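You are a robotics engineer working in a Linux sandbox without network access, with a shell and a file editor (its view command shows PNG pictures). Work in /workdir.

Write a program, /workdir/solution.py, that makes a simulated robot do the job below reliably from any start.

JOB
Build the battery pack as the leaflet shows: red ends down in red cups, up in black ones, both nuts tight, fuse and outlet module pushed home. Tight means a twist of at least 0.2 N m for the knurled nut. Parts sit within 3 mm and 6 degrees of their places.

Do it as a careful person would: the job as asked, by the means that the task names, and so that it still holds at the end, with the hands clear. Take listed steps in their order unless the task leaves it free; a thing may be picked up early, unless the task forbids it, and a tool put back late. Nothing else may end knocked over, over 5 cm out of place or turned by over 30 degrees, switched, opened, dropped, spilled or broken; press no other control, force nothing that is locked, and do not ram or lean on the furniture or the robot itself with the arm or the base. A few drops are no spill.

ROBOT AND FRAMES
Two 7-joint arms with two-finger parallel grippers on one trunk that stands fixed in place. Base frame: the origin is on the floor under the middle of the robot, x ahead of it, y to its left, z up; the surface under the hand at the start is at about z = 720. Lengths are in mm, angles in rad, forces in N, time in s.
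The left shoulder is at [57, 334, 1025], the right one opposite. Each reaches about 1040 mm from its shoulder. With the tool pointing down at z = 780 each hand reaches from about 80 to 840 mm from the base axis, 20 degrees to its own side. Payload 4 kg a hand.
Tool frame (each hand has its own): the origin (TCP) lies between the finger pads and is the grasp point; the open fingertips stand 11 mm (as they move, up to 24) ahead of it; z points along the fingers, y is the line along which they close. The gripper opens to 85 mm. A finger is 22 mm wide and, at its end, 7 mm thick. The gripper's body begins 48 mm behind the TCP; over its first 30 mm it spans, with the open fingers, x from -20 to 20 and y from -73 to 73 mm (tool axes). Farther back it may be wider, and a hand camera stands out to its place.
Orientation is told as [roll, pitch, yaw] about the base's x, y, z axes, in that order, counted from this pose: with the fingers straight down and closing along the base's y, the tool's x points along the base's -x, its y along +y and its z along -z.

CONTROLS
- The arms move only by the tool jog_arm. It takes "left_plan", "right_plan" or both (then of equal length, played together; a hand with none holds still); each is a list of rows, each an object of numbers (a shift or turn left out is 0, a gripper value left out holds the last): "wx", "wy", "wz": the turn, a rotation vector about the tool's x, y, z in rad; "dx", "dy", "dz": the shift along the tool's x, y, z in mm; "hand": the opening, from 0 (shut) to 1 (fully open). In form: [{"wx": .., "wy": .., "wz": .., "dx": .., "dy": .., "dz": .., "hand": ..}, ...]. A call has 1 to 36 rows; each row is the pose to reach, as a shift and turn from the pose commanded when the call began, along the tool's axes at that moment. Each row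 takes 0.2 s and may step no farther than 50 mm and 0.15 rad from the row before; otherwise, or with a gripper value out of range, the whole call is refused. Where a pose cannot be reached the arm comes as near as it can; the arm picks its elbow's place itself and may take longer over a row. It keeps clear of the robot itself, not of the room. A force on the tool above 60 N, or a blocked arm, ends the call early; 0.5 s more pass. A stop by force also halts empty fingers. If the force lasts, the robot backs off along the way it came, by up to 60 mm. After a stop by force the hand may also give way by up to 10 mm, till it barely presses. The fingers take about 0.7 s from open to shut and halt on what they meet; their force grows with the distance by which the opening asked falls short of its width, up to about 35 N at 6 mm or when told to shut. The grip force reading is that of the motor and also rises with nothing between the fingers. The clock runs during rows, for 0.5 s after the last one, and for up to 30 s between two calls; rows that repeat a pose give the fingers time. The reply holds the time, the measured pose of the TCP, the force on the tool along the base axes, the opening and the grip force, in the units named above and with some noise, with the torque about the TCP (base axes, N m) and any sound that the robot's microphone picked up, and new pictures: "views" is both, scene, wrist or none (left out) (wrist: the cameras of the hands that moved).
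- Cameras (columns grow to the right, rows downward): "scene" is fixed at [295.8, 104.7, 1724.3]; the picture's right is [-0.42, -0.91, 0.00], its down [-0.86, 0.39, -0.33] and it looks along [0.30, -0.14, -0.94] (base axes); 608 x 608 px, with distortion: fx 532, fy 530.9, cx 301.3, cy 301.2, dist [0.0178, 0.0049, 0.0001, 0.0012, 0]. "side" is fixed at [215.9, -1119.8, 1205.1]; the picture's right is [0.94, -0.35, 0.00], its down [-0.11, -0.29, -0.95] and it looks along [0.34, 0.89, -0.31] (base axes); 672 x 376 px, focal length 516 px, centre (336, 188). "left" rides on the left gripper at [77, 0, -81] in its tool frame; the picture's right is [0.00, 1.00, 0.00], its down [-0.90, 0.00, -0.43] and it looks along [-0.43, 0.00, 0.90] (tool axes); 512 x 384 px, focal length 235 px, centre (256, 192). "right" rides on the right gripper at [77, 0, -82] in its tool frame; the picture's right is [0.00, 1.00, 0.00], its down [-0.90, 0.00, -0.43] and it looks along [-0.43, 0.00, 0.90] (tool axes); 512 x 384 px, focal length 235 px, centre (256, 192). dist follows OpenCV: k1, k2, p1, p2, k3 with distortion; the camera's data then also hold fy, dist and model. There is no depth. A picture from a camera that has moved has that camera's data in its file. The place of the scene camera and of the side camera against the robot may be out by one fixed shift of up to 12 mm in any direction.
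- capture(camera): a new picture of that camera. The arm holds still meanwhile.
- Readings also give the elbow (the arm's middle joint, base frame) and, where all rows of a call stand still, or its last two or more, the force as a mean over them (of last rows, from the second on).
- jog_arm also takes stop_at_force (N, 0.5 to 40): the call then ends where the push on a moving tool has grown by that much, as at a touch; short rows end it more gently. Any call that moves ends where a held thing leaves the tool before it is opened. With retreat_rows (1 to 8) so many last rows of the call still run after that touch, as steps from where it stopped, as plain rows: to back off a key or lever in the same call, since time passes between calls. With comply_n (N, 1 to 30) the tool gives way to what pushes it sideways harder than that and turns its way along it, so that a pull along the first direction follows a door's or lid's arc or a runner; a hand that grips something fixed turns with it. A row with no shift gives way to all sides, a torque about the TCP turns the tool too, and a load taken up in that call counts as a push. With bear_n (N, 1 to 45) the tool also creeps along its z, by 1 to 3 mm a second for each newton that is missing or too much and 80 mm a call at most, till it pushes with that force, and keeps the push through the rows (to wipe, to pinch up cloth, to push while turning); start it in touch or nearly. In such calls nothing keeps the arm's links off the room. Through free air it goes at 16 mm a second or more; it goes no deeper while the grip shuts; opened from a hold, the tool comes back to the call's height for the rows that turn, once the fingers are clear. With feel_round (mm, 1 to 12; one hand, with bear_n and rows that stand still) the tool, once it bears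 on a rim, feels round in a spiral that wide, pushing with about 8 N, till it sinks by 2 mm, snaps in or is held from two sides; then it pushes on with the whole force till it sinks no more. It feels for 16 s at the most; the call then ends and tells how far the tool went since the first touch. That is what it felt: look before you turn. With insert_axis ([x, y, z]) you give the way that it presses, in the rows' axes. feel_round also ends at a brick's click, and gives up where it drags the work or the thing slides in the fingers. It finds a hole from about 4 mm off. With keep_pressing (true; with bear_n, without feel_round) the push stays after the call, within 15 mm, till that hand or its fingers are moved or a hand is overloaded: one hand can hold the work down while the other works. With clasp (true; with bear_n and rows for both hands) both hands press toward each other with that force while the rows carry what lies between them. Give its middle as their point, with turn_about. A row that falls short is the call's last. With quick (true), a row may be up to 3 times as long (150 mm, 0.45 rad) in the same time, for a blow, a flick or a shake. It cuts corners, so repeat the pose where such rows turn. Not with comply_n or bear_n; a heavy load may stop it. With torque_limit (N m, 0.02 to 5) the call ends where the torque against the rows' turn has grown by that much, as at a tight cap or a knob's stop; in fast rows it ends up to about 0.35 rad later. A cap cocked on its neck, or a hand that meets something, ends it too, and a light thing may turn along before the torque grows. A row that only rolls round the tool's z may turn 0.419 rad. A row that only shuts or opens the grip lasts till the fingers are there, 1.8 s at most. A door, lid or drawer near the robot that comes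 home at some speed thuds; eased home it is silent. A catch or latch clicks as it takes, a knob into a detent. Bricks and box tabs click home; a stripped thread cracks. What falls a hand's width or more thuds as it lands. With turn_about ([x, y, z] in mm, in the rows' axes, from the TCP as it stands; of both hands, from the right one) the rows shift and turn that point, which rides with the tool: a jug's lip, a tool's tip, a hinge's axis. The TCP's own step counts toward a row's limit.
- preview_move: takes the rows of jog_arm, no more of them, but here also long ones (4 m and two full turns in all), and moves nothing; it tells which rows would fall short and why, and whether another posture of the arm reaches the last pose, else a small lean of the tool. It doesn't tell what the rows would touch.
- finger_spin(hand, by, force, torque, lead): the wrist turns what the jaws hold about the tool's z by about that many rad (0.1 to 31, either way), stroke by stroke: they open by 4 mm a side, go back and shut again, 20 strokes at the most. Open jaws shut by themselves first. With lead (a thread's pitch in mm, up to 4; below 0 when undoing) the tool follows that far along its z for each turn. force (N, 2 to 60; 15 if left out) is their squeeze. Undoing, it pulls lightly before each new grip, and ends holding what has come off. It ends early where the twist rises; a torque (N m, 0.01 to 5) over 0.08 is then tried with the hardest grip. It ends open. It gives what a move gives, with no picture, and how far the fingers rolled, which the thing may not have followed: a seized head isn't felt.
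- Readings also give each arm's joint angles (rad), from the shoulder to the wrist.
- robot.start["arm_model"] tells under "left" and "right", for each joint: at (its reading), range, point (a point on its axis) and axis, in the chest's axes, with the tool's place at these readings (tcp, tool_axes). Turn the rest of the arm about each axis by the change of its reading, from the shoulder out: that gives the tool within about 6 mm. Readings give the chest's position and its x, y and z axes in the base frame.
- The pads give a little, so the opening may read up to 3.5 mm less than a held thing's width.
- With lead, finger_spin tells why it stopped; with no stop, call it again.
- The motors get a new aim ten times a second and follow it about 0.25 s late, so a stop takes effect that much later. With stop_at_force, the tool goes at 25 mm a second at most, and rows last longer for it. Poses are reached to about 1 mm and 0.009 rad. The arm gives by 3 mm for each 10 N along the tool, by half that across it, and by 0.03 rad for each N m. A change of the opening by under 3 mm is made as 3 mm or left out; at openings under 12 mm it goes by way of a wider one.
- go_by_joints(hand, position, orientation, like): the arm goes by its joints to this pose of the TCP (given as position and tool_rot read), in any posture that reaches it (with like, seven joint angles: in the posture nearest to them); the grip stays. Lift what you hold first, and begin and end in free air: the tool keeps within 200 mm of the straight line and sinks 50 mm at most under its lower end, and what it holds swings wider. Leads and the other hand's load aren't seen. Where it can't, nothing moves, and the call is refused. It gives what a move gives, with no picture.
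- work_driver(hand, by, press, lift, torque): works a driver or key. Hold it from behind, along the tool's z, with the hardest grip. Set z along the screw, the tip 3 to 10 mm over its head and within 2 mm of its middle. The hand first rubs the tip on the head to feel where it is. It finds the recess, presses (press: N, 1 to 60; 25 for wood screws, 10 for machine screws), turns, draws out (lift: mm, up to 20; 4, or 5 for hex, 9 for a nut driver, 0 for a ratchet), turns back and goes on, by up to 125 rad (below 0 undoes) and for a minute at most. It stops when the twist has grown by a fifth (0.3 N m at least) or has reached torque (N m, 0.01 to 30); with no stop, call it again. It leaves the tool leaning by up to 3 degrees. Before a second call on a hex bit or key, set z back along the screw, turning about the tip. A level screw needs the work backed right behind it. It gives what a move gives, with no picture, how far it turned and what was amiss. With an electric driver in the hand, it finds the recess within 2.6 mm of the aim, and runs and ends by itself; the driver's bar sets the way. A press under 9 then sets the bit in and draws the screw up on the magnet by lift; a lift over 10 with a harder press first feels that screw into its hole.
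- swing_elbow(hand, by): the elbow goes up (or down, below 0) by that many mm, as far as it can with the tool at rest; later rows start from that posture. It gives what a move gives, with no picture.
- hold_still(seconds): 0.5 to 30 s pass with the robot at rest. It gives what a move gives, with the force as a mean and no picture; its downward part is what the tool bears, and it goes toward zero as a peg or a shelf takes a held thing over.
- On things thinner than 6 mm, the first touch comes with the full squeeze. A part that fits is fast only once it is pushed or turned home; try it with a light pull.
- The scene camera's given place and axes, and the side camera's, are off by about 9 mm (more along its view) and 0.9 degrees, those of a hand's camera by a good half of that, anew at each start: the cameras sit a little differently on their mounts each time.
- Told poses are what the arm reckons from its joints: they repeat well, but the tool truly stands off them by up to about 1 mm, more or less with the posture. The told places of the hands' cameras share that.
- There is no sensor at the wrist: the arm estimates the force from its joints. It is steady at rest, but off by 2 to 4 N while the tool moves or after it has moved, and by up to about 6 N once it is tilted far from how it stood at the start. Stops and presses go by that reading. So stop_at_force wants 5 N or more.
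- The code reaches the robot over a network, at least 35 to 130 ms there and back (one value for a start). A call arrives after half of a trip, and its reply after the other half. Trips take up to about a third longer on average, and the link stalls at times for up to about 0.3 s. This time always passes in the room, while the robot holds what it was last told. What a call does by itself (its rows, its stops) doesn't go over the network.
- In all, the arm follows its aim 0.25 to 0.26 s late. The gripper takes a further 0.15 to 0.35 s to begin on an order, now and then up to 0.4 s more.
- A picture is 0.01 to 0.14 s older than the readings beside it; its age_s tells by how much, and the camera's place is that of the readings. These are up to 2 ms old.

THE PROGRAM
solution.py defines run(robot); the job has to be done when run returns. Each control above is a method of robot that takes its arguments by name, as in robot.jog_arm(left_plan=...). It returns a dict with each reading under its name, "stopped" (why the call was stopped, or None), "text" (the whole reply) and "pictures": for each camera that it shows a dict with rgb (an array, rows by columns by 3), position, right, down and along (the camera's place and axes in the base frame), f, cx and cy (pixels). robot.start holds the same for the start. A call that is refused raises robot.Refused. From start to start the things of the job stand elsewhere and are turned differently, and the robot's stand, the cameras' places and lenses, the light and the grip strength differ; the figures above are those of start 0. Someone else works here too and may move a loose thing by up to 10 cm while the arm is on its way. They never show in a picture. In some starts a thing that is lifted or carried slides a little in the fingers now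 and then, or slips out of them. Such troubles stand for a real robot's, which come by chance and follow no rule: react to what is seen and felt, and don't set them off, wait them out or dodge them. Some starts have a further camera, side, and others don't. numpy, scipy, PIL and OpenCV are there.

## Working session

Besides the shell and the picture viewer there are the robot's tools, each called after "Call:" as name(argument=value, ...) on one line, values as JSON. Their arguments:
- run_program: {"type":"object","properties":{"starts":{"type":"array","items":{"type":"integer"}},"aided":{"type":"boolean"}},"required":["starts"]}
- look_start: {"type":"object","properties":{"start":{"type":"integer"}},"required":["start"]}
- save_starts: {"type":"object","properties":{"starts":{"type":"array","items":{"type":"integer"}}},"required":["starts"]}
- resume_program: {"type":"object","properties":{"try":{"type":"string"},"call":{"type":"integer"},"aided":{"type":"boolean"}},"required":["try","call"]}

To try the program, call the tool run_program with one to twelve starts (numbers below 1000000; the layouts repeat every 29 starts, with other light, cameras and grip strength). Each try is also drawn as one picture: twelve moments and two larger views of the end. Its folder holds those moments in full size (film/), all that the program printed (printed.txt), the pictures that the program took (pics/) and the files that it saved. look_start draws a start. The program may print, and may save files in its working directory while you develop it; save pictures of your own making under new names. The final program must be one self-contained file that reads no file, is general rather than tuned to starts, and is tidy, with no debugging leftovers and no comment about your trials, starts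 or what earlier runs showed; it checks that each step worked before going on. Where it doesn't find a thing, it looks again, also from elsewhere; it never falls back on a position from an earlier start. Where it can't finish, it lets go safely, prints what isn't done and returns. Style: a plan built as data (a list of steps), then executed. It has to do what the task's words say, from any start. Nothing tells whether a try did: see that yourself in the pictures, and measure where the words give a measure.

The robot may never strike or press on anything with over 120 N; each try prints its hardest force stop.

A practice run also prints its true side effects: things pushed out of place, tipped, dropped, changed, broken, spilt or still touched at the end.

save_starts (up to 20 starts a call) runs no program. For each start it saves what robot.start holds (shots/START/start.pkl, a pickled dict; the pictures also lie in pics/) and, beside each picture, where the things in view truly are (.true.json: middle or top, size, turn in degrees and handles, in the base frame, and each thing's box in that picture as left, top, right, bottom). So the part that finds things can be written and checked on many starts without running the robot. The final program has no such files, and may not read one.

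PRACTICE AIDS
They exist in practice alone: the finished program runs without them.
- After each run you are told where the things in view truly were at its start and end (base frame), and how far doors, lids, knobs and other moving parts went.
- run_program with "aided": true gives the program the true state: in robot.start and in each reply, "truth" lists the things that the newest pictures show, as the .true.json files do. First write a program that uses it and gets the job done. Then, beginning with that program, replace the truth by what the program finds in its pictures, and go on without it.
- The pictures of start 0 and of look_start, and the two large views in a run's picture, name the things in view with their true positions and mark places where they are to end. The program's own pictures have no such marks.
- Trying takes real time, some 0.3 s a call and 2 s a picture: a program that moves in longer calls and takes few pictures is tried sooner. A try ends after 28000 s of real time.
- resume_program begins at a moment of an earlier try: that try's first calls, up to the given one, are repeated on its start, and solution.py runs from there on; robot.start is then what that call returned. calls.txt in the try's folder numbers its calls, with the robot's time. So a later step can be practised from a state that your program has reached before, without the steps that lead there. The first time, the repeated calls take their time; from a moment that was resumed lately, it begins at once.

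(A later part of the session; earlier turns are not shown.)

```bash
cd /workdir; ls runs | tail -15; ls runs/026_97* ; ls runs/026_97*/film | head -20
```

```text
024_start85
024_start86
025_start80
026_start100
026_start101
026_start90
026_start91
026_start92
026_start93
026_start94
026_start95
026_start96
026_start97
026_start98
026_start99ls: cannot access 'runs/026_97*': No such file or directory
ls: cannot access 'runs/026_97*/film': No such file or directory
```

```bash
cd /workdir; ls runs/026_start97 | head -30 ; ls runs/026_start97/film | head -20; cat runs/026_start97/printed.txt | tail -20
```

```text
calls.txt
film
film.png
g013.jpg
g014.jpg
g015.jpg
g016.jpg
g017.jpg
g018.jpg
g019.jpg
g020.jpg
g021.jpg
g022.jpg
g023.jpg
g024.jpg
g025.jpg
g026.jpg
g027.jpg
g028.jpg
g029.jpg
g030.jpg
g031.jpg
g032.jpg
g033.jpg
g036.jpg
g037.jpg
g038.jpg
g039.jpg
g040.jpg
g043.jpg
00_0s.png
01_64s.png
02_91s.png
03_134s.png
04_168s.png
05_235s.png
06_296s.png
07_410s.png
08_506s.png
09_733s.png
10_942s.png
11_1082s.png
END t1082 calls 511
```

View /workdir/runs/026_start97/film.png

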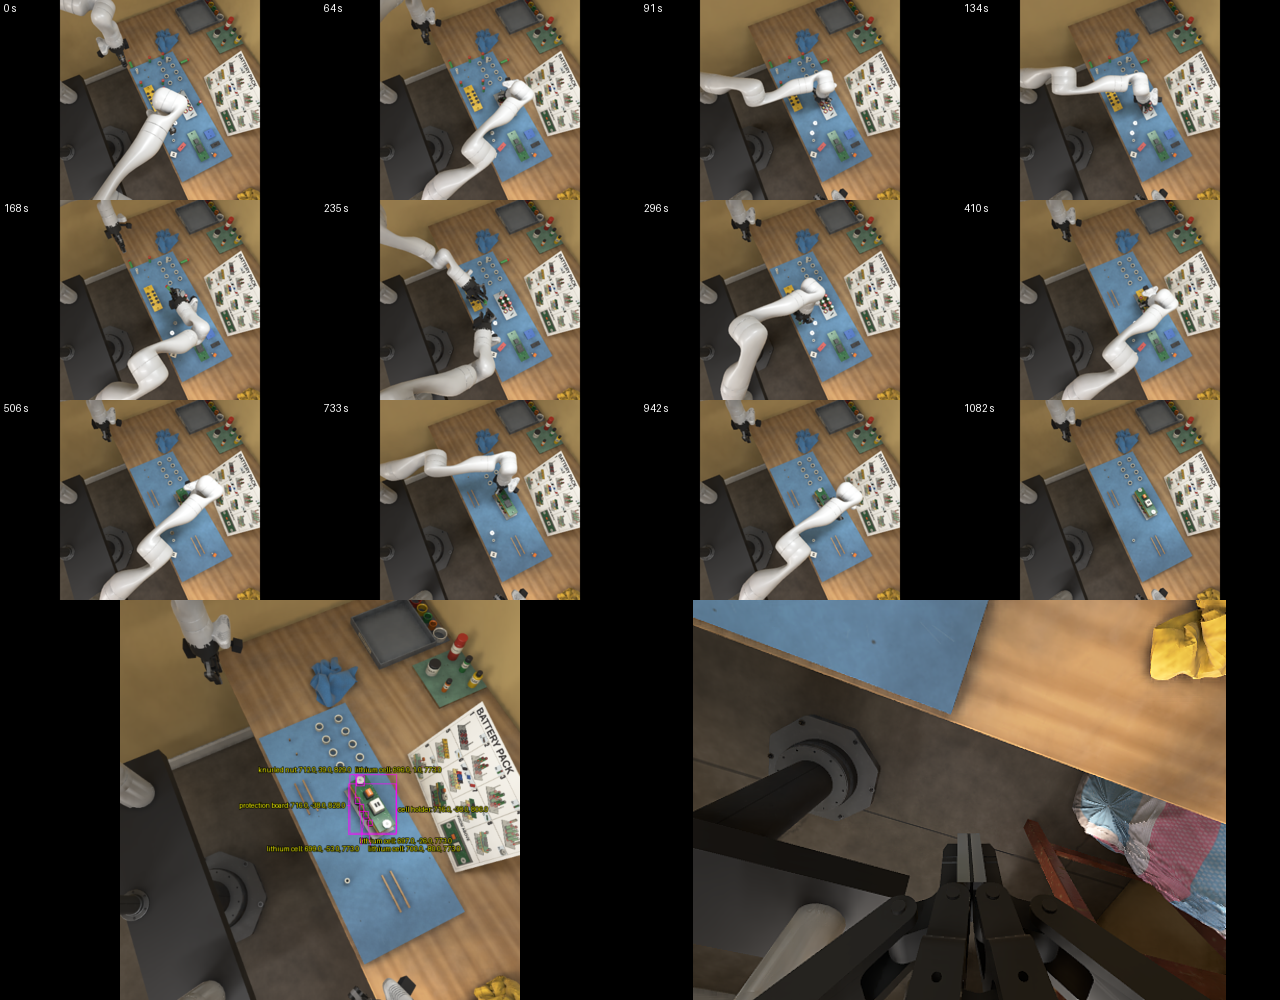

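Call:
run_program(starts=[102,103,104,105,106,107,109,110,111,112,113,114])

```text
start 102: the program ran to its end; ended at 1105 s after 519 calls; force stops 0; side effects: none; picture: runs/027_start102/film.png
truly, at the start (base frame, mm): lithium cell middle [727.0, 160.0, 764.0], turned -52.0 degrees; lithium cell middle [810.0, 154.0, 764.0], turned -116.0 degrees; lithium cell middle [640.0, 303.0, 764.0], turned 43.0 degrees; lithium cell middle [822.0, 74.0, 764.0], turned 169.0 degrees; lithium cell middle [733.0, 335.0, 764.0], turned 134.0 degrees; lithium cell middle [514.0, 227.0, 764.0], turned 51.0 degrees; lithium cell middle [656.0, 393.0, 729.0], turned 0.0 degrees; lithium cell middle [659.0, 110.0, 764.0], turned 165.0 degrees; spacer sleeve middle [627.0, 252.0, 760.0], turned -145.0 degrees; spacer sleeve middle [721.0, 254.0, 760.0], turned -138.0 degrees; cell holder middle [550.0, 90.0, 750.0], turned -90.0 degrees; red link middle [789.0, -266.0, 737.0], turned -54.0 degrees; blue link middle [626.0, -150.0, 737.0], turned -148.0 degrees; black link middle [770.0, -340.0, 737.0], turned -90.0 degrees; protection board middle [670.0, -300.0, 752.0], turned -90.0 degrees; knurled nut middle [515.0, -254.0, 739.0], turned 69.0 degrees
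truly, at the end (base frame, mm): lithium cell middle [699.0, 1.0, 773.0], turned -6.0 degrees; lithium cell middle [736.0, -53.0, 773.0], turned -145.0 degrees; lithium cell middle [700.0, -53.0, 773.0], turned 16.0 degrees; lithium cell middle [700.0, -80.0, 773.0], turned 131.0 degrees; lithium cell middle [735.0, 2.0, 773.0], turned 105.0 degrees; lithium cell middle [699.0, -26.0, 773.0], turned 9.0 degrees; lithium cell middle [736.0, -79.0, 773.0], turned -160.0 degrees; lithium cell middle [734.0, -25.0, 773.0], turned -89.0 degrees; spacer sleeve middle [720.0, -117.0, 769.0], turned -172.0 degrees; spacer sleeve middle [715.0, 39.0, 769.0], turned 163.0 degrees; cell holder middle [717.0, -39.0, 806.0], turned -88.0 degrees; red link middle [716.0, 1.0, 811.0], turned 92.0 degrees; blue link middle [717.0, -39.0, 811.0], turned -88.0 degrees; black link middle [718.0, -79.0, 811.0], turned 92.0 degrees; protection board middle [717.0, -38.0, 828.0], turned -89.0 degrees; knurled nut middle [719.0, -117.0, 829.0], turned 38.0 degrees
fuse: the fuse may have slid in the fingers

start 103: the program ran to its end; ended at 1042 s after 490 calls; force stops 0; side effects: none; picture: runs/027_start103/film.png
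truly, at the start (base frame, mm): lithium cell middle [791.0, 117.0, 764.0], turned -78.0 degrees; lithium cell middle [499.0, 144.0, 764.0], turned 86.0 degrees; lithium cell middle [592.0, 133.0, 764.0], turned 42.0 degrees; lithium cell middle [619.0, -225.0, 764.0], turned -128.0 degrees; lithium cell middle [649.0, 67.0, 764.0], turned -10.0 degrees; lithium cell middle [808.0, 27.0, 764.0], turned 31.0 degrees; lithium cell middle [501.0, 180.0, 764.0], turned 14.0 degrees; lithium cell middle [868.0, -98.0, 752.0], turned 9.0 degrees; spacer sleeve middle [491.0, -5.0, 760.0], turned 106.0 degrees; spacer sleeve middle [536.0, 145.0, 760.0], turned 51.0 degrees; cell holder middle [550.0, -60.0, 750.0], turned -90.0 degrees; red link middle [748.0, -330.0, 737.0], turned 97.0 degrees; blue link middle [786.0, -426.0, 737.0], turned -141.0 degrees; black link middle [770.0, -490.0, 737.0], turned -90.0 degrees; protection board middle [670.0, -450.0, 752.0], turned -90.0 degrees; knurled nut middle [539.0, -331.0, 739.0], turned 61.0 degrees
truly, at the end (base frame, mm): lithium cell middle [738.0, -231.0, 773.0], turned 138.0 degrees; lithium cell middle [703.0, -204.0, 773.0], turned 56.0 degrees; lithium cell middle [739.0, -204.0, 773.0], turned -3.0 degrees; lithium cell middle [739.0, -149.0, 773.0], turned 173.0 degrees; lithium cell middle [703.0, -150.0, 773.0], turned -55.0 degrees; lithium cell middle [738.0, -177.0, 773.0], turned 45.0 degrees; lithium cell middle [703.0, -177.0, 773.0], turned 46.0 degrees; lithium cell middle [702.0, -230.0, 773.0], turned -113.0 degrees; spacer sleeve middle [720.0, -112.0, 769.0], turned 127.0 degrees; spacer sleeve middle [720.0, -268.0, 769.0], turned 66.0 degrees; cell holder middle [721.0, -191.0, 806.0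], turned -90.0 degrees; red link middle [721.0, -150.0, 811.0], turned 90.0 degrees; blue link middle [721.0, -191.0, 811.0], turned -90.0 degrees; black link middle [720.0, -231.0, 811.0], turned 90.0 degrees; protection board middle [721.0, -190.0, 828.0], turned -90.0 degrees; knurled nut middle [720.0, -268.0, 829.0], turned 58.0 degrees

start 104: the program ran to its end; ended at 1235 s after 584 calls; force stops 0; side effects: none; picture: runs/027_start104/film.png
truly, at the start (base frame, mm): lithium cell middle [737.0, 342.0, 735.0], turned -169.0 degrees; lithium cell middle [516.0, 189.0, 764.0], turned -119.0 degrees; lithium cell middle [734.0, 181.0, 764.0], turned 89.0 degrees; lithium cell middle [812.0, -92.0, 764.0], turned 170.0 degrees; lithium cell middle [605.0, 139.0, 764.0], turned 16.0 degrees; lithium cell middle [671.0, 200.0, 764.0], turned 114.0 degrees; lithium cell middle [821.0, 174.0, 764.0], turned 26.0 degrees; lithium cell middle [652.0, 2.0, 764.0], turned 155.0 degrees; spacer sleeve middle [590.0, 354.0, 727.0], turned -153.0 degrees; spacer sleeve middle [720.0, 236.0, 760.0], turned -165.0 degrees; cell holder middle [550.0, 40.0, 750.0], turned -90.0 degrees; red link middle [770.0, -250.0, 737.0], turned -90.0 degrees; blue link middle [755.0, -327.0, 737.0], turned -30.0 degrees; black link middle [770.0, -390.0, 737.0], turned -90.0 degrees; protection board middle [670.0, -350.0, 752.0], turned -90.0 degrees; knurled nut middle [514.0, -282.0, 739.0], turned -177.0 degrees
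truly, at the end (base frame, mm): lithium cell middle [738.0, -131.0, 773.0], turned -161.0 degrees; lithium cell middle [701.0, -77.0, 773.0], turned 179.0 degrees; lithium cell middle [701.0, -103.0, 773.0], turned 75.0 degrees; lithium cell middle [702.0, -50.0, 773.0], turned -175.0 degrees; lithium cell middle [738.0, -103.0, 773.0], turned -29.0 degrees; lithium cell middle [737.0, -76.0, 773.0], turned -40.0 degrees; lithium cell middle [702.0, -130.0, 773.0], turned -86.0 degrees; lithium cell middle [738.0, -50.0, 773.0], turned -160.0 degrees; spacer sleeve middle [720.0, -168.0, 769.0], turned 142.0 degrees; spacer sleeve middle [719.0, -12.0, 769.0], turned 149.0 degrees; cell holder middle [720.0, -90.0, 806.0], turned -90.0 degrees; red link middle [719.0, -49.0, 811.0], turned -90.0 degrees; blue link middle [720.0, -90.0, 811.0], turned 90.0 degrees; black link middle [720.0, -130.0, 811.0], turned 90.0 degrees; protection board middle [720.0, -90.0, 828.0], turned -90.0 degrees; knurled nut middle [720.0, -12.0, 829.0], turned -177.0 degrees

start 105: the program ran to its end; ended at 1371 s after 716 calls; force stops 0; side effects: none; picture: runs/027_start105/film.png
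truly, at the start (base frame, mm): lithium cell middle [539.0, 286.0, 764.0], turned -146.0 degrees; lithium cell middle [758.0, 277.0, 764.0], turned -50.0 degrees; lithium cell middle [591.0, 167.0, 764.0], turned 39.0 degrees; lithium cell middle [843.0, 52.0, 752.0], turned -79.0 degrees; lithium cell middle [634.0, 231.0, 764.0], turned 26.0 degrees; lithium cell middle [656.0, 194.0, 764.0], turned 10.0 degrees; lithium cell middle [721.0, 289.0, 764.0], turned 179.0 degrees; lithium cell middle [866.0, -89.0, 752.0], turned -32.0 degrees; spacer sleeve middle [789.0, 236.0, 760.0], turned -8.0 degrees; spacer sleeve middle [650.0, 131.0, 760.0], turned 64.0 degrees; cell holder middle [550.0, 40.0, 750.0], turned -90.0 degrees; red link middle [584.0, -316.0, 737.0], turned 25.0 degrees; blue link middle [770.0, -320.0, 737.0], turned -90.0 degrees; black link middle [770.0, -390.0, 737.0], turned -90.0 degrees; protection board middle [670.0, -350.0, 752.0], turned -90.0 degrees; knurled nut middle [591.0, -412.0, 739.0], turned 112.0 degrees
truly, at the end (base frame, mm): lithium cell middle [738.0, -76.0, 773.0], turned -140.0 degrees; lithium cell middle [702.0, -103.0, 773.0], turned -96.0 degrees; lithium cell middle [739.0, -50.0, 773.0], turned -6.0 degrees; lithium cell middle [701.0, -130.0, 773.0], turned -72.0 degrees; lithium cell middle [702.0, -76.0, 773.0], turned 33.0 degrees; lithium cell middle [737.0, -103.0, 773.0], turned -35.0 degrees; lithium cell middle [703.0, -50.0, 773.0], turned -167.0 degrees; lithium cell middle [737.0, -130.0, 773.0], turned 113.0 degrees; spacer sleeve middle [719.0, -168.0, 769.0], turned -23.0 degrees; spacer sleeve middle [721.0, -12.0, 769.0], turned 17.0 degrees; cell holder middle [720.0, -90.0, 806.0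], turned -91.0 degrees; red link middle [721.0, -50.0, 811.0], turned -91.0 degrees; blue link middle [720.0, -90.0, 811.0], turned -91.0 degrees; black link middle [720.0, -130.0, 811.0], turned 89.0 degrees; protection board middle [720.0, -90.0, 828.0], turned -91.0 degrees; knurled nut middle [721.0, -12.0, 829.0], turned 126.0 degrees
cell 1, red end up: the cell may have slid in the fingers
cell 1, red end up: the cell may have slid in the fingers
cell 1, red end up: the cell may have slid in the fingers
cell 1, red end up: the cell may have slid in the fingers
cell 3, red end down: the cell may have slid in the fingers

start 106: the program ran to its end; ended at 1338 s after 642 calls; force stops 0; side effects: none; picture: runs/027_start106/film.png
truly, at the start (base frame, mm): lithium cell middle [588.0, 300.0, 764.0], turned 15.0 degrees; lithium cell middle [641.0, 196.0, 764.0], turned 133.0 degrees; lithium cell middle [624.0, 107.0, 764.0], turned -113.0 degrees; lithium cell middle [864.0, 78.0, 729.0], turned -92.0 degrees; lithium cell middle [753.0, 139.0, 764.0], turned -8.0 degrees; lithium cell middle [750.0, 207.0, 764.0], turned -111.0 degrees; lithium cell middle [515.0, 175.0, 764.0], turned -138.0 degrees; lithium cell middle [668.0, 87.0, 764.0], turned -6.0 degrees; spacer sleeve middle [653.0, 299.0, 760.0], turned 94.0 degrees; spacer sleeve middle [788.0, 168.0, 760.0], turned 81.0 degrees; cell holder middle [550.0, 40.0, 750.0], turned -90.0 degrees; red link middle [621.0, -217.0, 737.0], turned -15.0 degrees; blue link middle [770.0, -320.0, 737.0], turned -90.0 degrees; black link middle [770.0, -390.0, 737.0], turned -90.0 degrees; protection board middle [670.0, -350.0, 752.0], turned -90.0 degrees; knurled nut middle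 [550.0, -120.0, 739.0], turned -90.0 degrees
truly, at the end (base frame, mm): lithium cell middle [738.0, -76.0, 773.0], turned 60.0 degrees; lithium cell middle [702.0, -103.0, 773.0], turned 120.0 degrees; lithium cell middle [701.0, -49.0, 773.0], turned -157.0 degrees; lithium cell middle [702.0, -131.0, 773.0], turned 154.0 degrees; lithium cell middle [738.0, -104.0, 773.0], turned -53.0 degrees; lithium cell middle [738.0, -131.0, 773.0], turned 171.0 degrees; lithium cell middle [701.0, -76.0, 773.0], turned -163.0 degrees; lithium cell middle [737.0, -50.0, 773.0], turned -5.0 degrees; spacer sleeve middle [720.0, -168.0, 769.0], turned 49.0 degrees; spacer sleeve middle [719.0, -12.0, 769.0], turned 38.0 degrees; cell holder middle [720.0, -90.0, 806.0], turned -90.0 degrees; red link middle [720.0, -49.0, 811.0], turned 90.0 degrees; blue link middle [720.0, -90.0, 811.0], turned 90.0 degrees; black link middle [720.0, -130.0, 811.0], turned 90.0 degrees; protection board middle [720.0, -90.0, 828.0], turned -90.0 degrees; knurled nut middle [719.0, -12.0, 829.0], turned -123.0 degrees
cell 3, red end down: the cell may have slid in the fingers
cell 8, red end down: the cell may have slid in the fingers
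blue link: the blue link may have slid in the fingers
fuse: the fuse may have slid in the fingers
outlet module: the outlet may have slid in the fingers

start 107: the program ran to its end; ended at 1232 s after 656 calls; force stops 0; side effects: none; picture: runs/027_start107/film.png
truly, at the start (base frame, mm): lithium cell middle [844.0, 16.0, 752.0], turned -59.0 degrees; lithium cell middle [745.0, 59.0, 764.0], turned 8.0 degrees; lithium cell middle [729.0, 20.0, 764.0], turned 66.0 degrees; lithium cell middle [806.0, -57.0, 764.0], turned -178.0 degrees; lithium cell middle [645.0, 173.0, 764.0], turned 55.0 degrees; lithium cell middle [556.0, 157.0, 764.0], turned -174.0 degrees; lithium cell middle [665.0, 104.0, 764.0], turned 48.0 degrees; lithium cell middle [840.0, -32.0, 752.0], turned -88.0 degrees; spacer sleeve middle [536.0, 94.0, 760.0], turned 119.0 degrees; spacer sleeve middle [495.0, -206.0, 760.0], turned -34.0 degrees; cell holder middle [550.0, -60.0, 750.0], turned -90.0 degrees; red link middle [738.0, -345.0, 737.0], turned -39.0 degrees; blue link middle [770.0, -420.0, 737.0], turned -90.0 degrees; black link middle [770.0, -490.0, 737.0], turned -90.0 degrees; protection board middle [670.0, -450.0, 752.0], turned -90.0 degrees; knurled nut middle [520.0, -249.0, 739.0], turned -114.0 degrees
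truly, at the end (base frame, mm): lithium cell middle [739.0, -231.0, 773.0], turned 73.0 degrees; lithium cell middle [703.0, -150.0, 773.0], turned -18.0 degrees; lithium cell middle [739.0, -150.0, 773.0], turned 111.0 degrees; lithium cell middle [703.0, -204.0, 773.0], turned -177.0 degrees; lithium cell middle [703.0, -177.0, 773.0], turned -116.0 degrees; lithium cell middle [739.0, -177.0, 773.0], turned -158.0 degrees; lithium cell middle [739.0, -204.0, 773.0], turned -42.0 degrees; lithium cell middle [702.0, -230.0, 773.0], turned -18.0 degrees; spacer sleeve middle [721.0, -268.0, 769.0], turned 133.0 degrees; spacer sleeve middle [722.0, -112.0, 769.0], turned 25.0 degrees; cell holder middle [721.0, -190.0, 806.0], turned -90.0 degrees; red link middle [721.0, -149.0, 811.0], turned -91.0 degrees; blue link middle [721.0, -190.0, 811.0], turned 90.0 degrees; black link middle [721.0, -230.0, 811.0], turned -90.0 degrees; protection board middle [721.0, -190.0, 828.0], turned -90.0 degrees; knurled nut middle [720.0, -268.0, 829.0], turned -164.0 degrees
cell 2, red end up: the cell may have slid in the fingers
cell 2, red end up: the cell does not go down
red link: the red link may have slid in the fingers
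black link: the black link may have slid in the fingers
black link: the part slipped out of the fingers
fuse: the fingers did not shut on the fuse

start 109: the program ran to its end; ended at 1238 s after 578 calls; force stops 0; side effects: none; picture: runs/027_start109/film.png
truly, at the start (base frame, mm): lithium cell middle [654.0, 164.0, 764.0], turned -177.0 degrees; lithium cell middle [498.0, 252.0, 764.0], turned 25.0 degrees; lithium cell middle [520.0, 197.0, 764.0], turned -76.0 degrees; lithium cell middle [665.0, 64.0, 764.0], turned 165.0 degrees; lithium cell middle [605.0, 343.0, 729.0], turned 176.0 degrees; lithium cell middle [670.0, 268.0, 764.0], turned -169.0 degrees; lithium cell middle [762.0, 280.0, 764.0], turned -60.0 degrees; lithium cell middle [602.0, -142.0, 764.0], turned 13.0 degrees; spacer sleeve middle [738.0, 103.0, 760.0], turned -117.0 degrees; spacer sleeve middle [596.0, 247.0, 760.0], turned -116.0 degrees; cell holder middle [550.0, 40.0, 750.0], turned -90.0 degrees; red link middle [770.0, -250.0, 737.0], turned -90.0 degrees; blue link middle [579.0, -296.0, 737.0], turned -81.0 degrees; black link middle [745.0, -342.0, 737.0], turned 164.0 degrees; protection board middle [670.0, -350.0, 752.0], turned -90.0 degrees; knurled nut middle [550.0, -120.0, 739.0], turned -90.0 degrees
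truly, at the end (base frame, mm): lithium cell middle [737.0, -104.0, 773.0], turned 138.0 degrees; lithium cell middle [702.0, -76.0, 773.0], turned 34.0 degrees; lithium cell middle [701.0, -103.0, 773.0], turned -91.0 degrees; lithium cell middle [702.0, -49.0, 773.0], turned 134.0 degrees; lithium cell middle [701.0, -130.0, 773.0], turned 130.0 degrees; lithium cell middle [737.0, -131.0, 773.0], turned -116.0 degrees; lithium cell middle [738.0, -76.0, 773.0], turned 135.0 degrees; lithium cell middle [738.0, -49.0, 773.0], turned 74.0 degrees; spacer sleeve middle [721.0, -12.0, 769.0], turned -164.0 degrees; spacer sleeve middle [718.0, -167.0, 769.0], turned -177.0 degrees; cell holder middle [720.0, -90.0, 806.0], turned -91.0 degrees; red link middle [721.0, -49.0, 811.0], turned -91.0 degrees; blue link middle [720.0, -89.0, 811.0], turned 89.0 degrees; black link middle [719.0, -130.0, 811.0], turned -91.0 degrees; protection board middle [720.0, -90.0, 828.0], turned -91.0 degrees; knurled nut middle [719.0, -168.0, 829.0], turned -144.0 degrees
outlet module: the outlet may have slid in the fingers

start 110: the program ran to its end; ended at 1216 s after 585 calls; force stops 0; side effects: none; picture: runs/027_start110/film.png
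truly, at the start (base frame, mm): lithium cell middle [650.0, 110.0, 764.0], turned 102.0 degrees; lithium cell middle [688.0, 343.0, 729.0], turned 4.0 degrees; lithium cell middle [625.0, 274.0, 764.0], turned 39.0 degrees; lithium cell middle [796.0, -109.0, 764.0], turned 3.0 degrees; lithium cell middle [526.0, 179.0, 764.0], turned -104.0 degrees; lithium cell middle [524.0, 244.0, 764.0], turned -66.0 degrees; lithium cell middle [621.0, 222.0, 764.0], turned 5.0 degrees; lithium cell middle [741.0, 70.0, 764.0], turned -81.0 degrees; spacer sleeve middle [814.0, 182.0, 760.0], turned -85.0 degrees; spacer sleeve middle [624.0, 169.0, 760.0], turned -75.0 degrees; cell holder middle [550.0, 40.0, 750.0], turned -90.0 degrees; red link middle [770.0, -250.0, 737.0], turned -90.0 degrees; blue link middle [771.0, -340.0, 737.0], turned 147.0 degrees; black link middle [612.0, -388.0, 737.0], turned -6.0 degrees; protection board middle [670.0, -350.0, 752.0], turned -90.0 degrees; knurled nut middle [534.0, -415.0, 739.0], turned 60.0 degrees
truly, at the end (base frame, mm): lithium cell middle [739.0, -104.0, 773.0], turned 72.0 degrees; lithium cell middle [738.0, -132.0, 773.0], turned -64.0 degrees; lithium cell middle [738.0, -78.0, 773.0], turned 36.0 degrees; lithium cell middle [739.0, -50.0, 773.0], turned 63.0 degrees; lithium cell middle [703.0, -104.0, 773.0], turned -134.0 degrees; lithium cell middle [702.0, -131.0, 773.0], turned 5.0 degrees; lithium cell middle [703.0, -78.0, 773.0], turned 54.0 degrees; lithium cell middle [703.0, -50.0, 773.0], turned -97.0 degrees; spacer sleeve middle [719.0, -169.0, 769.0], turned -85.0 degrees; spacer sleeve middle [721.0, -12.0, 769.0], turned -126.0 degrees; cell holder middle [721.0, -91.0, 806.0], turned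 -91.0 degrees; red link middle [722.0, -50.0, 811.0], turned -91.0 degrees; blue link middle [721.0, -91.0, 811.0], turned -91.0 degrees; black link middle [721.0, -131.0, 811.0], turned 89.0 degrees; protection board middle [721.0, -90.0, 828.0], turned -91.0 degrees; knurled nut middle [720.0, -169.0, 829.0], turned 55.0 degrees
blue link: the blue link may have slid in the fingers
fuse: the fuse may have slid in the fingers

start 111: the program ran to its end; ended at 1237 s after 638 calls; force stops 0; side effects: none; picture: runs/027_start111/film.png
truly, at the start (base frame, mm): lithium cell middle [754.0, 342.0, 764.0], turned 50.0 degrees; lithium cell middle [649.0, 281.0, 764.0], turned -7.0 degrees; lithium cell middle [715.0, 376.0, 764.0], turned -174.0 degrees; lithium cell middle [601.0, -7.0, 764.0], turned 96.0 degrees; lithium cell middle [812.0, 253.0, 764.0], turned -94.0 degrees; lithium cell middle [869.0, 402.0, 729.0], turned 87.0 degrees; lithium cell middle [564.0, 395.0, 764.0], turned 102.0 degrees; lithium cell middle [610.0, 62.0, 764.0], turned -168.0 degrees; spacer sleeve middle [660.0, 347.0, 760.0], turned -174.0 degrees; spacer sleeve middle [535.0, 314.0, 760.0], turned -9.0 degrees; cell holder middle [550.0, 140.0, 750.0], turned -90.0 degrees; red link middle [754.0, -130.0, 737.0], turned -82.0 degrees; blue link middle [743.0, -275.0, 737.0], turned -176.0 degrees; black link middle [616.0, -114.0, 737.0], turned -131.0 degrees; protection board middle [670.0, -250.0, 752.0], turned -90.0 degrees; knurled nut middle [513.0, -33.0, 739.0], turned -167.0 degrees
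truly, at the end (base frame, mm): lithium cell middle [737.0, 51.0, 773.0], turned -11.0 degrees; lithium cell middle [737.0, 23.0, 773.0], turned 80.0 degrees; lithium cell middle [700.0, -3.0, 773.0], turned 155.0 degrees; lithium cell middle [735.0, -4.0, 773.0], turned 112.0 degrees; lithium cell middle [735.0, -31.0, 773.0], turned 168.0 degrees; lithium cell middle [698.0, -30.0, 773.0], turned -50.0 degrees; lithium cell middle [700.0, 24.0, 773.0], turned -38.0 degrees; lithium cell middle [701.0, 51.0, 773.0], turned -94.0 degrees; spacer sleeve middle [715.0, -67.0, 769.0], turned 96.0 degrees; spacer sleeve middle [720.0, 89.0, 769.0], turned 79.0 degrees; cell holder middle [718.0, 10.0, 806.0], turned 88.0 degrees; red link middle [719.0, 50.0, 811.0], turned -92.0 degrees; blue link middle [718.0, 10.0, 811.0], turned -91.0 degrees; black link middle [717.0, -30.0, 811.0], turned -92.0 degrees; protection board middle [718.0, 11.0, 829.0], turned -92.0 degrees; knurled nut middle [720.0, 88.0, 829.0], turned -29.0 degrees
cell 5, red end up: the part slipped out of the fingers
sleeve 1: the part slipped out of the fingers
red link: the red link may have slid in the fingers
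fuse: the part slipped out of the fingers

start 112: the program ran to its end; ended at 1180 s after 557 calls; force stops 0; side effects: none; picture: runs/027_start112/film.png
truly, at the start (base frame, mm): lithium cell middle [644.0, 133.0, 764.0], turned -89.0 degrees; lithium cell middle [555.0, 158.0, 764.0], turned -180.0 degrees; lithium cell middle [512.0, 238.0, 764.0], turned 143.0 degrees; lithium cell middle [629.0, -133.0, 764.0], turned -162.0 degrees; lithium cell middle [597.0, 297.0, 764.0], turned 123.0 degrees; lithium cell middle [504.0, 342.0, 729.0], turned 0.0 degrees; lithium cell middle [868.0, 212.0, 729.0], turned -90.0 degrees; lithium cell middle [862.0, 83.0, 752.0], turned 40.0 degrees; spacer sleeve middle [728.0, 230.0, 760.0], turned 166.0 degrees; spacer sleeve middle [609.0, 109.0, 760.0], turned 152.0 degrees; cell holder middle [550.0, 40.0, 750.0], turned -90.0 degrees; red link middle [606.0, -256.0, 737.0], turned -26.0 degrees; blue link middle [770.0, -302.0, 737.0], turned -90.0 degrees; black link middle [779.0, -375.0, 737.0], turned 41.0 degrees; protection board middle [670.0, -350.0, 752.0], turned -90.0 degrees; knurled nut middle [550.0, -120.0, 739.0], turned -90.0 degrees
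truly, at the end (base frame, mm): lithium cell middle [703.0, -50.0, 773.0], turned -135.0 degrees; lithium cell middle [738.0, -105.0, 773.0], turned 135.0 degrees; lithium cell middle [703.0, -77.0, 773.0], turned -84.0 degrees; lithium cell middle [739.0, -51.0, 773.0], turned -102.0 degrees; lithium cell middle [702.0, -104.0, 773.0], turned 93.0 degrees; lithium cell middle [738.0, -78.0, 773.0], turned -140.0 degrees; lithium cell middle [702.0, -131.0, 773.0], turned 145.0 degrees; lithium cell middle [738.0, -132.0, 773.0], turned 19.0 degrees; spacer sleeve middle [721.0, -13.0, 769.0], turned 121.0 degrees; spacer sleeve middle [719.0, -169.0, 769.0], turned 135.0 degrees; cell holder middle [720.0, -91.0, 806.0], turned -91.0 degrees; red link middle [721.0, -50.0, 811.0], turned 89.0 degrees; blue link middle [720.0, -92.0, 811.0], turned -91.0 degrees; black link middle [720.0, -131.0, 811.0], turned 89.0 degrees; protection board middle [721.0, -91.0, 828.0], turned -91.0 degrees; knurled nut middle [721.0, -13.0, 829.0], turned -127.0 degrees

start 113: the program ran to its end; ended at 1163 s after 602 calls; force stops 0; side effects: none; picture: runs/027_start113/film.png
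truly, at the start (base frame, mm): lithium cell middle [634.0, 264.0, 764.0], turned -4.0 degrees; lithium cell middle [608.0, 312.0, 764.0], turned -157.0 degrees; lithium cell middle [658.0, 352.0, 764.0], turned 19.0 degrees; lithium cell middle [822.0, -85.0, 764.0], turned -31.0 degrees; lithium cell middle [512.0, 298.0, 764.0], turned 63.0 degrees; lithium cell middle [539.0, 224.0, 764.0], turned 71.0 degrees; lithium cell middle [537.0, 350.0, 764.0], turned -173.0 degrees; lithium cell middle [808.0, 13.0, 764.0], turned -135.0 degrees; spacer sleeve middle [637.0, 196.0, 760.0], turned -34.0 degrees; spacer sleeve middle [698.0, 388.0, 727.0], turned 1.0 degrees; cell holder middle [550.0, 90.0, 750.0], turned -90.0 degrees; red link middle [635.0, -142.0, 737.0], turned -51.0 degrees; blue link middle [770.0, -270.0, 737.0], turned -90.0 degrees; black link middle [743.0, -331.0, 737.0], turned -93.0 degrees; protection board middle [670.0, -300.0, 752.0], turned -90.0 degrees; knurled nut middle [550.0, -70.0, 739.0], turned -90.0 degrees
truly, at the end (base frame, mm): lithium cell middle [734.0, -24.0, 773.0], turned 81.0 degrees; lithium cell middle [697.0, 2.0, 773.0], turned -124.0 degrees; lithium cell middle [735.0, -51.0, 773.0], turned -24.0 degrees; lithium cell middle [732.0, 3.0, 773.0], turned 16.0 degrees; lithium cell middle [736.0, -78.0, 773.0], turned 14.0 degrees; lithium cell middle [698.0, -25.0, 773.0], turned -10.0 degrees; lithium cell middle [699.0, -53.0, 773.0], turned 159.0 degrees; lithium cell middle [700.0, -79.0, 773.0], turned 77.0 degrees; spacer sleeve middle [714.0, 40.0, 769.0], turned -82.0 degrees; spacer sleeve middle [720.0, -116.0, 769.0], turned 102.0 degrees; cell holder middle [717.0, -38.0, 806.0], turned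 -88.0 degrees; red link middle [715.0, 2.0, 811.0], turned -88.0 degrees; blue link middle [717.0, -38.0, 811.0], turned -88.0 degrees; black link middle [718.0, -79.0, 811.0], turned 92.0 degrees; protection board middle [716.0, -37.0, 828.0], turned -88.0 degrees; knurled nut middle [713.0, 40.0, 829.0], turned -80.0 degrees
fuse: the fuse may have slid in the fingers
outlet module: the outlet is not where it was

start 114: the program ran to its end; ended at 1637 s after 794 calls; force stops 0; side effects: none; picture: runs/027_start114/film.png
truly, at the start (base frame, mm): lithium cell middle [548.0, 187.0, 764.0], turned 134.0 degrees; lithium cell middle [620.0, 209.0, 764.0], turned 71.0 degrees; lithium cell middle [756.0, 115.0, 764.0], turned -35.0 degrees; lithium cell middle [797.0, -112.0, 764.0], turned 49.0 degrees; lithium cell middle [742.0, 169.0, 764.0], turned 108.0 degrees; lithium cell middle [693.0, 183.0, 764.0], turned -177.0 degrees; lithium cell middle [600.0, 255.0, 764.0], turned 18.0 degrees; lithium cell middle [604.0, -206.0, 764.0], turned 18.0 degrees; spacer sleeve middle [620.0, 112.0, 760.0], turned 100.0 degrees; spacer sleeve middle [670.0, 217.0, 760.0], turned -61.0 degrees; cell holder middle [550.0, -10.0, 750.0], turned -90.0 degrees; red link middle [779.0, -292.0, 737.0], turned 57.0 degrees; blue link middle [770.0, -370.0, 737.0], turned -90.0 degrees; black link middle [594.0, -363.0, 737.0], turned -8.0 degrees; protection board middle [670.0, -400.0, 752.0], turned -90.0 degrees; knurled nut middle [550.0, -170.0, 739.0], turned -90.0 degrees
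truly, at the end (base frame, mm): lithium cell middle [548.0, 187.0, 764.0], turned 134.0 degrees; lithium cell middle [620.0, 209.0, 764.0], turned 71.0 degrees; lithium cell middle [756.0, 115.0, 764.0], turned -35.0 degrees; lithium cell middle [797.0, -112.0, 764.0], turned 49.0 degrees; lithium cell middle [742.0, 169.0, 764.0], turned 108.0 degrees; lithium cell middle [693.0, 183.0, 764.0], turned -177.0 degrees; lithium cell middle [600.0, 255.0, 764.0], turned 18.0 degrees; lithium cell middle [604.0, -206.0, 764.0], turned 18.0 degrees; spacer sleeve middle [620.0, 112.0, 760.0], turned 100.0 degrees; spacer sleeve middle [670.0, 217.0, 760.0], turned -61.0 degrees; cell holder middle [550.0, -10.0, 750.0], turned -90.0 degrees; red link middle [779.0, -292.0, 737.0], turned 57.0 degrees; blue link middle [770.0, -370.0, 737.0], turned -90.0 degrees; black link middle [594.0, -363.0, 737.0], turned -8.0 degrees; protection board middle [670.0, -400.0, 752.0], turned -90.0 degrees; knurled nut middle [550.0, -170.0, 739.0], turned -90.0 degrees
cell 1, red end up: the base was not found
cell 1, red end up: the base was not found
cell 1, red end up: the base was not found
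cell 1, red end up: the base was not found
cell 1, red end up: the base was not found
cell 1, red end up: the base was not found
cell 1, red end up: the base was not found
cell 1, red end up: the base was not found
cell 1, red end up: the base was not found
cell 1, red end up: the base was not found
cell 1, red end up: the base was not found
cell 1, red end up: the base was not found
cell 1, red end up: the base was not found
cell 1, red end up: the base was not found
cell 1, red end up: the base was not found
Not done: cell 1, red end up; cell 2, red end up; cell 5, red end up; cell 6, red end up; cell 3, red end down; cell 4, red end down; cell 7, red end down; cell 8, red end down; sleeve 1; sleeve 2; holder; red link; black link; blue link; board; nut 1; nut 2; fuse; outlet module
```

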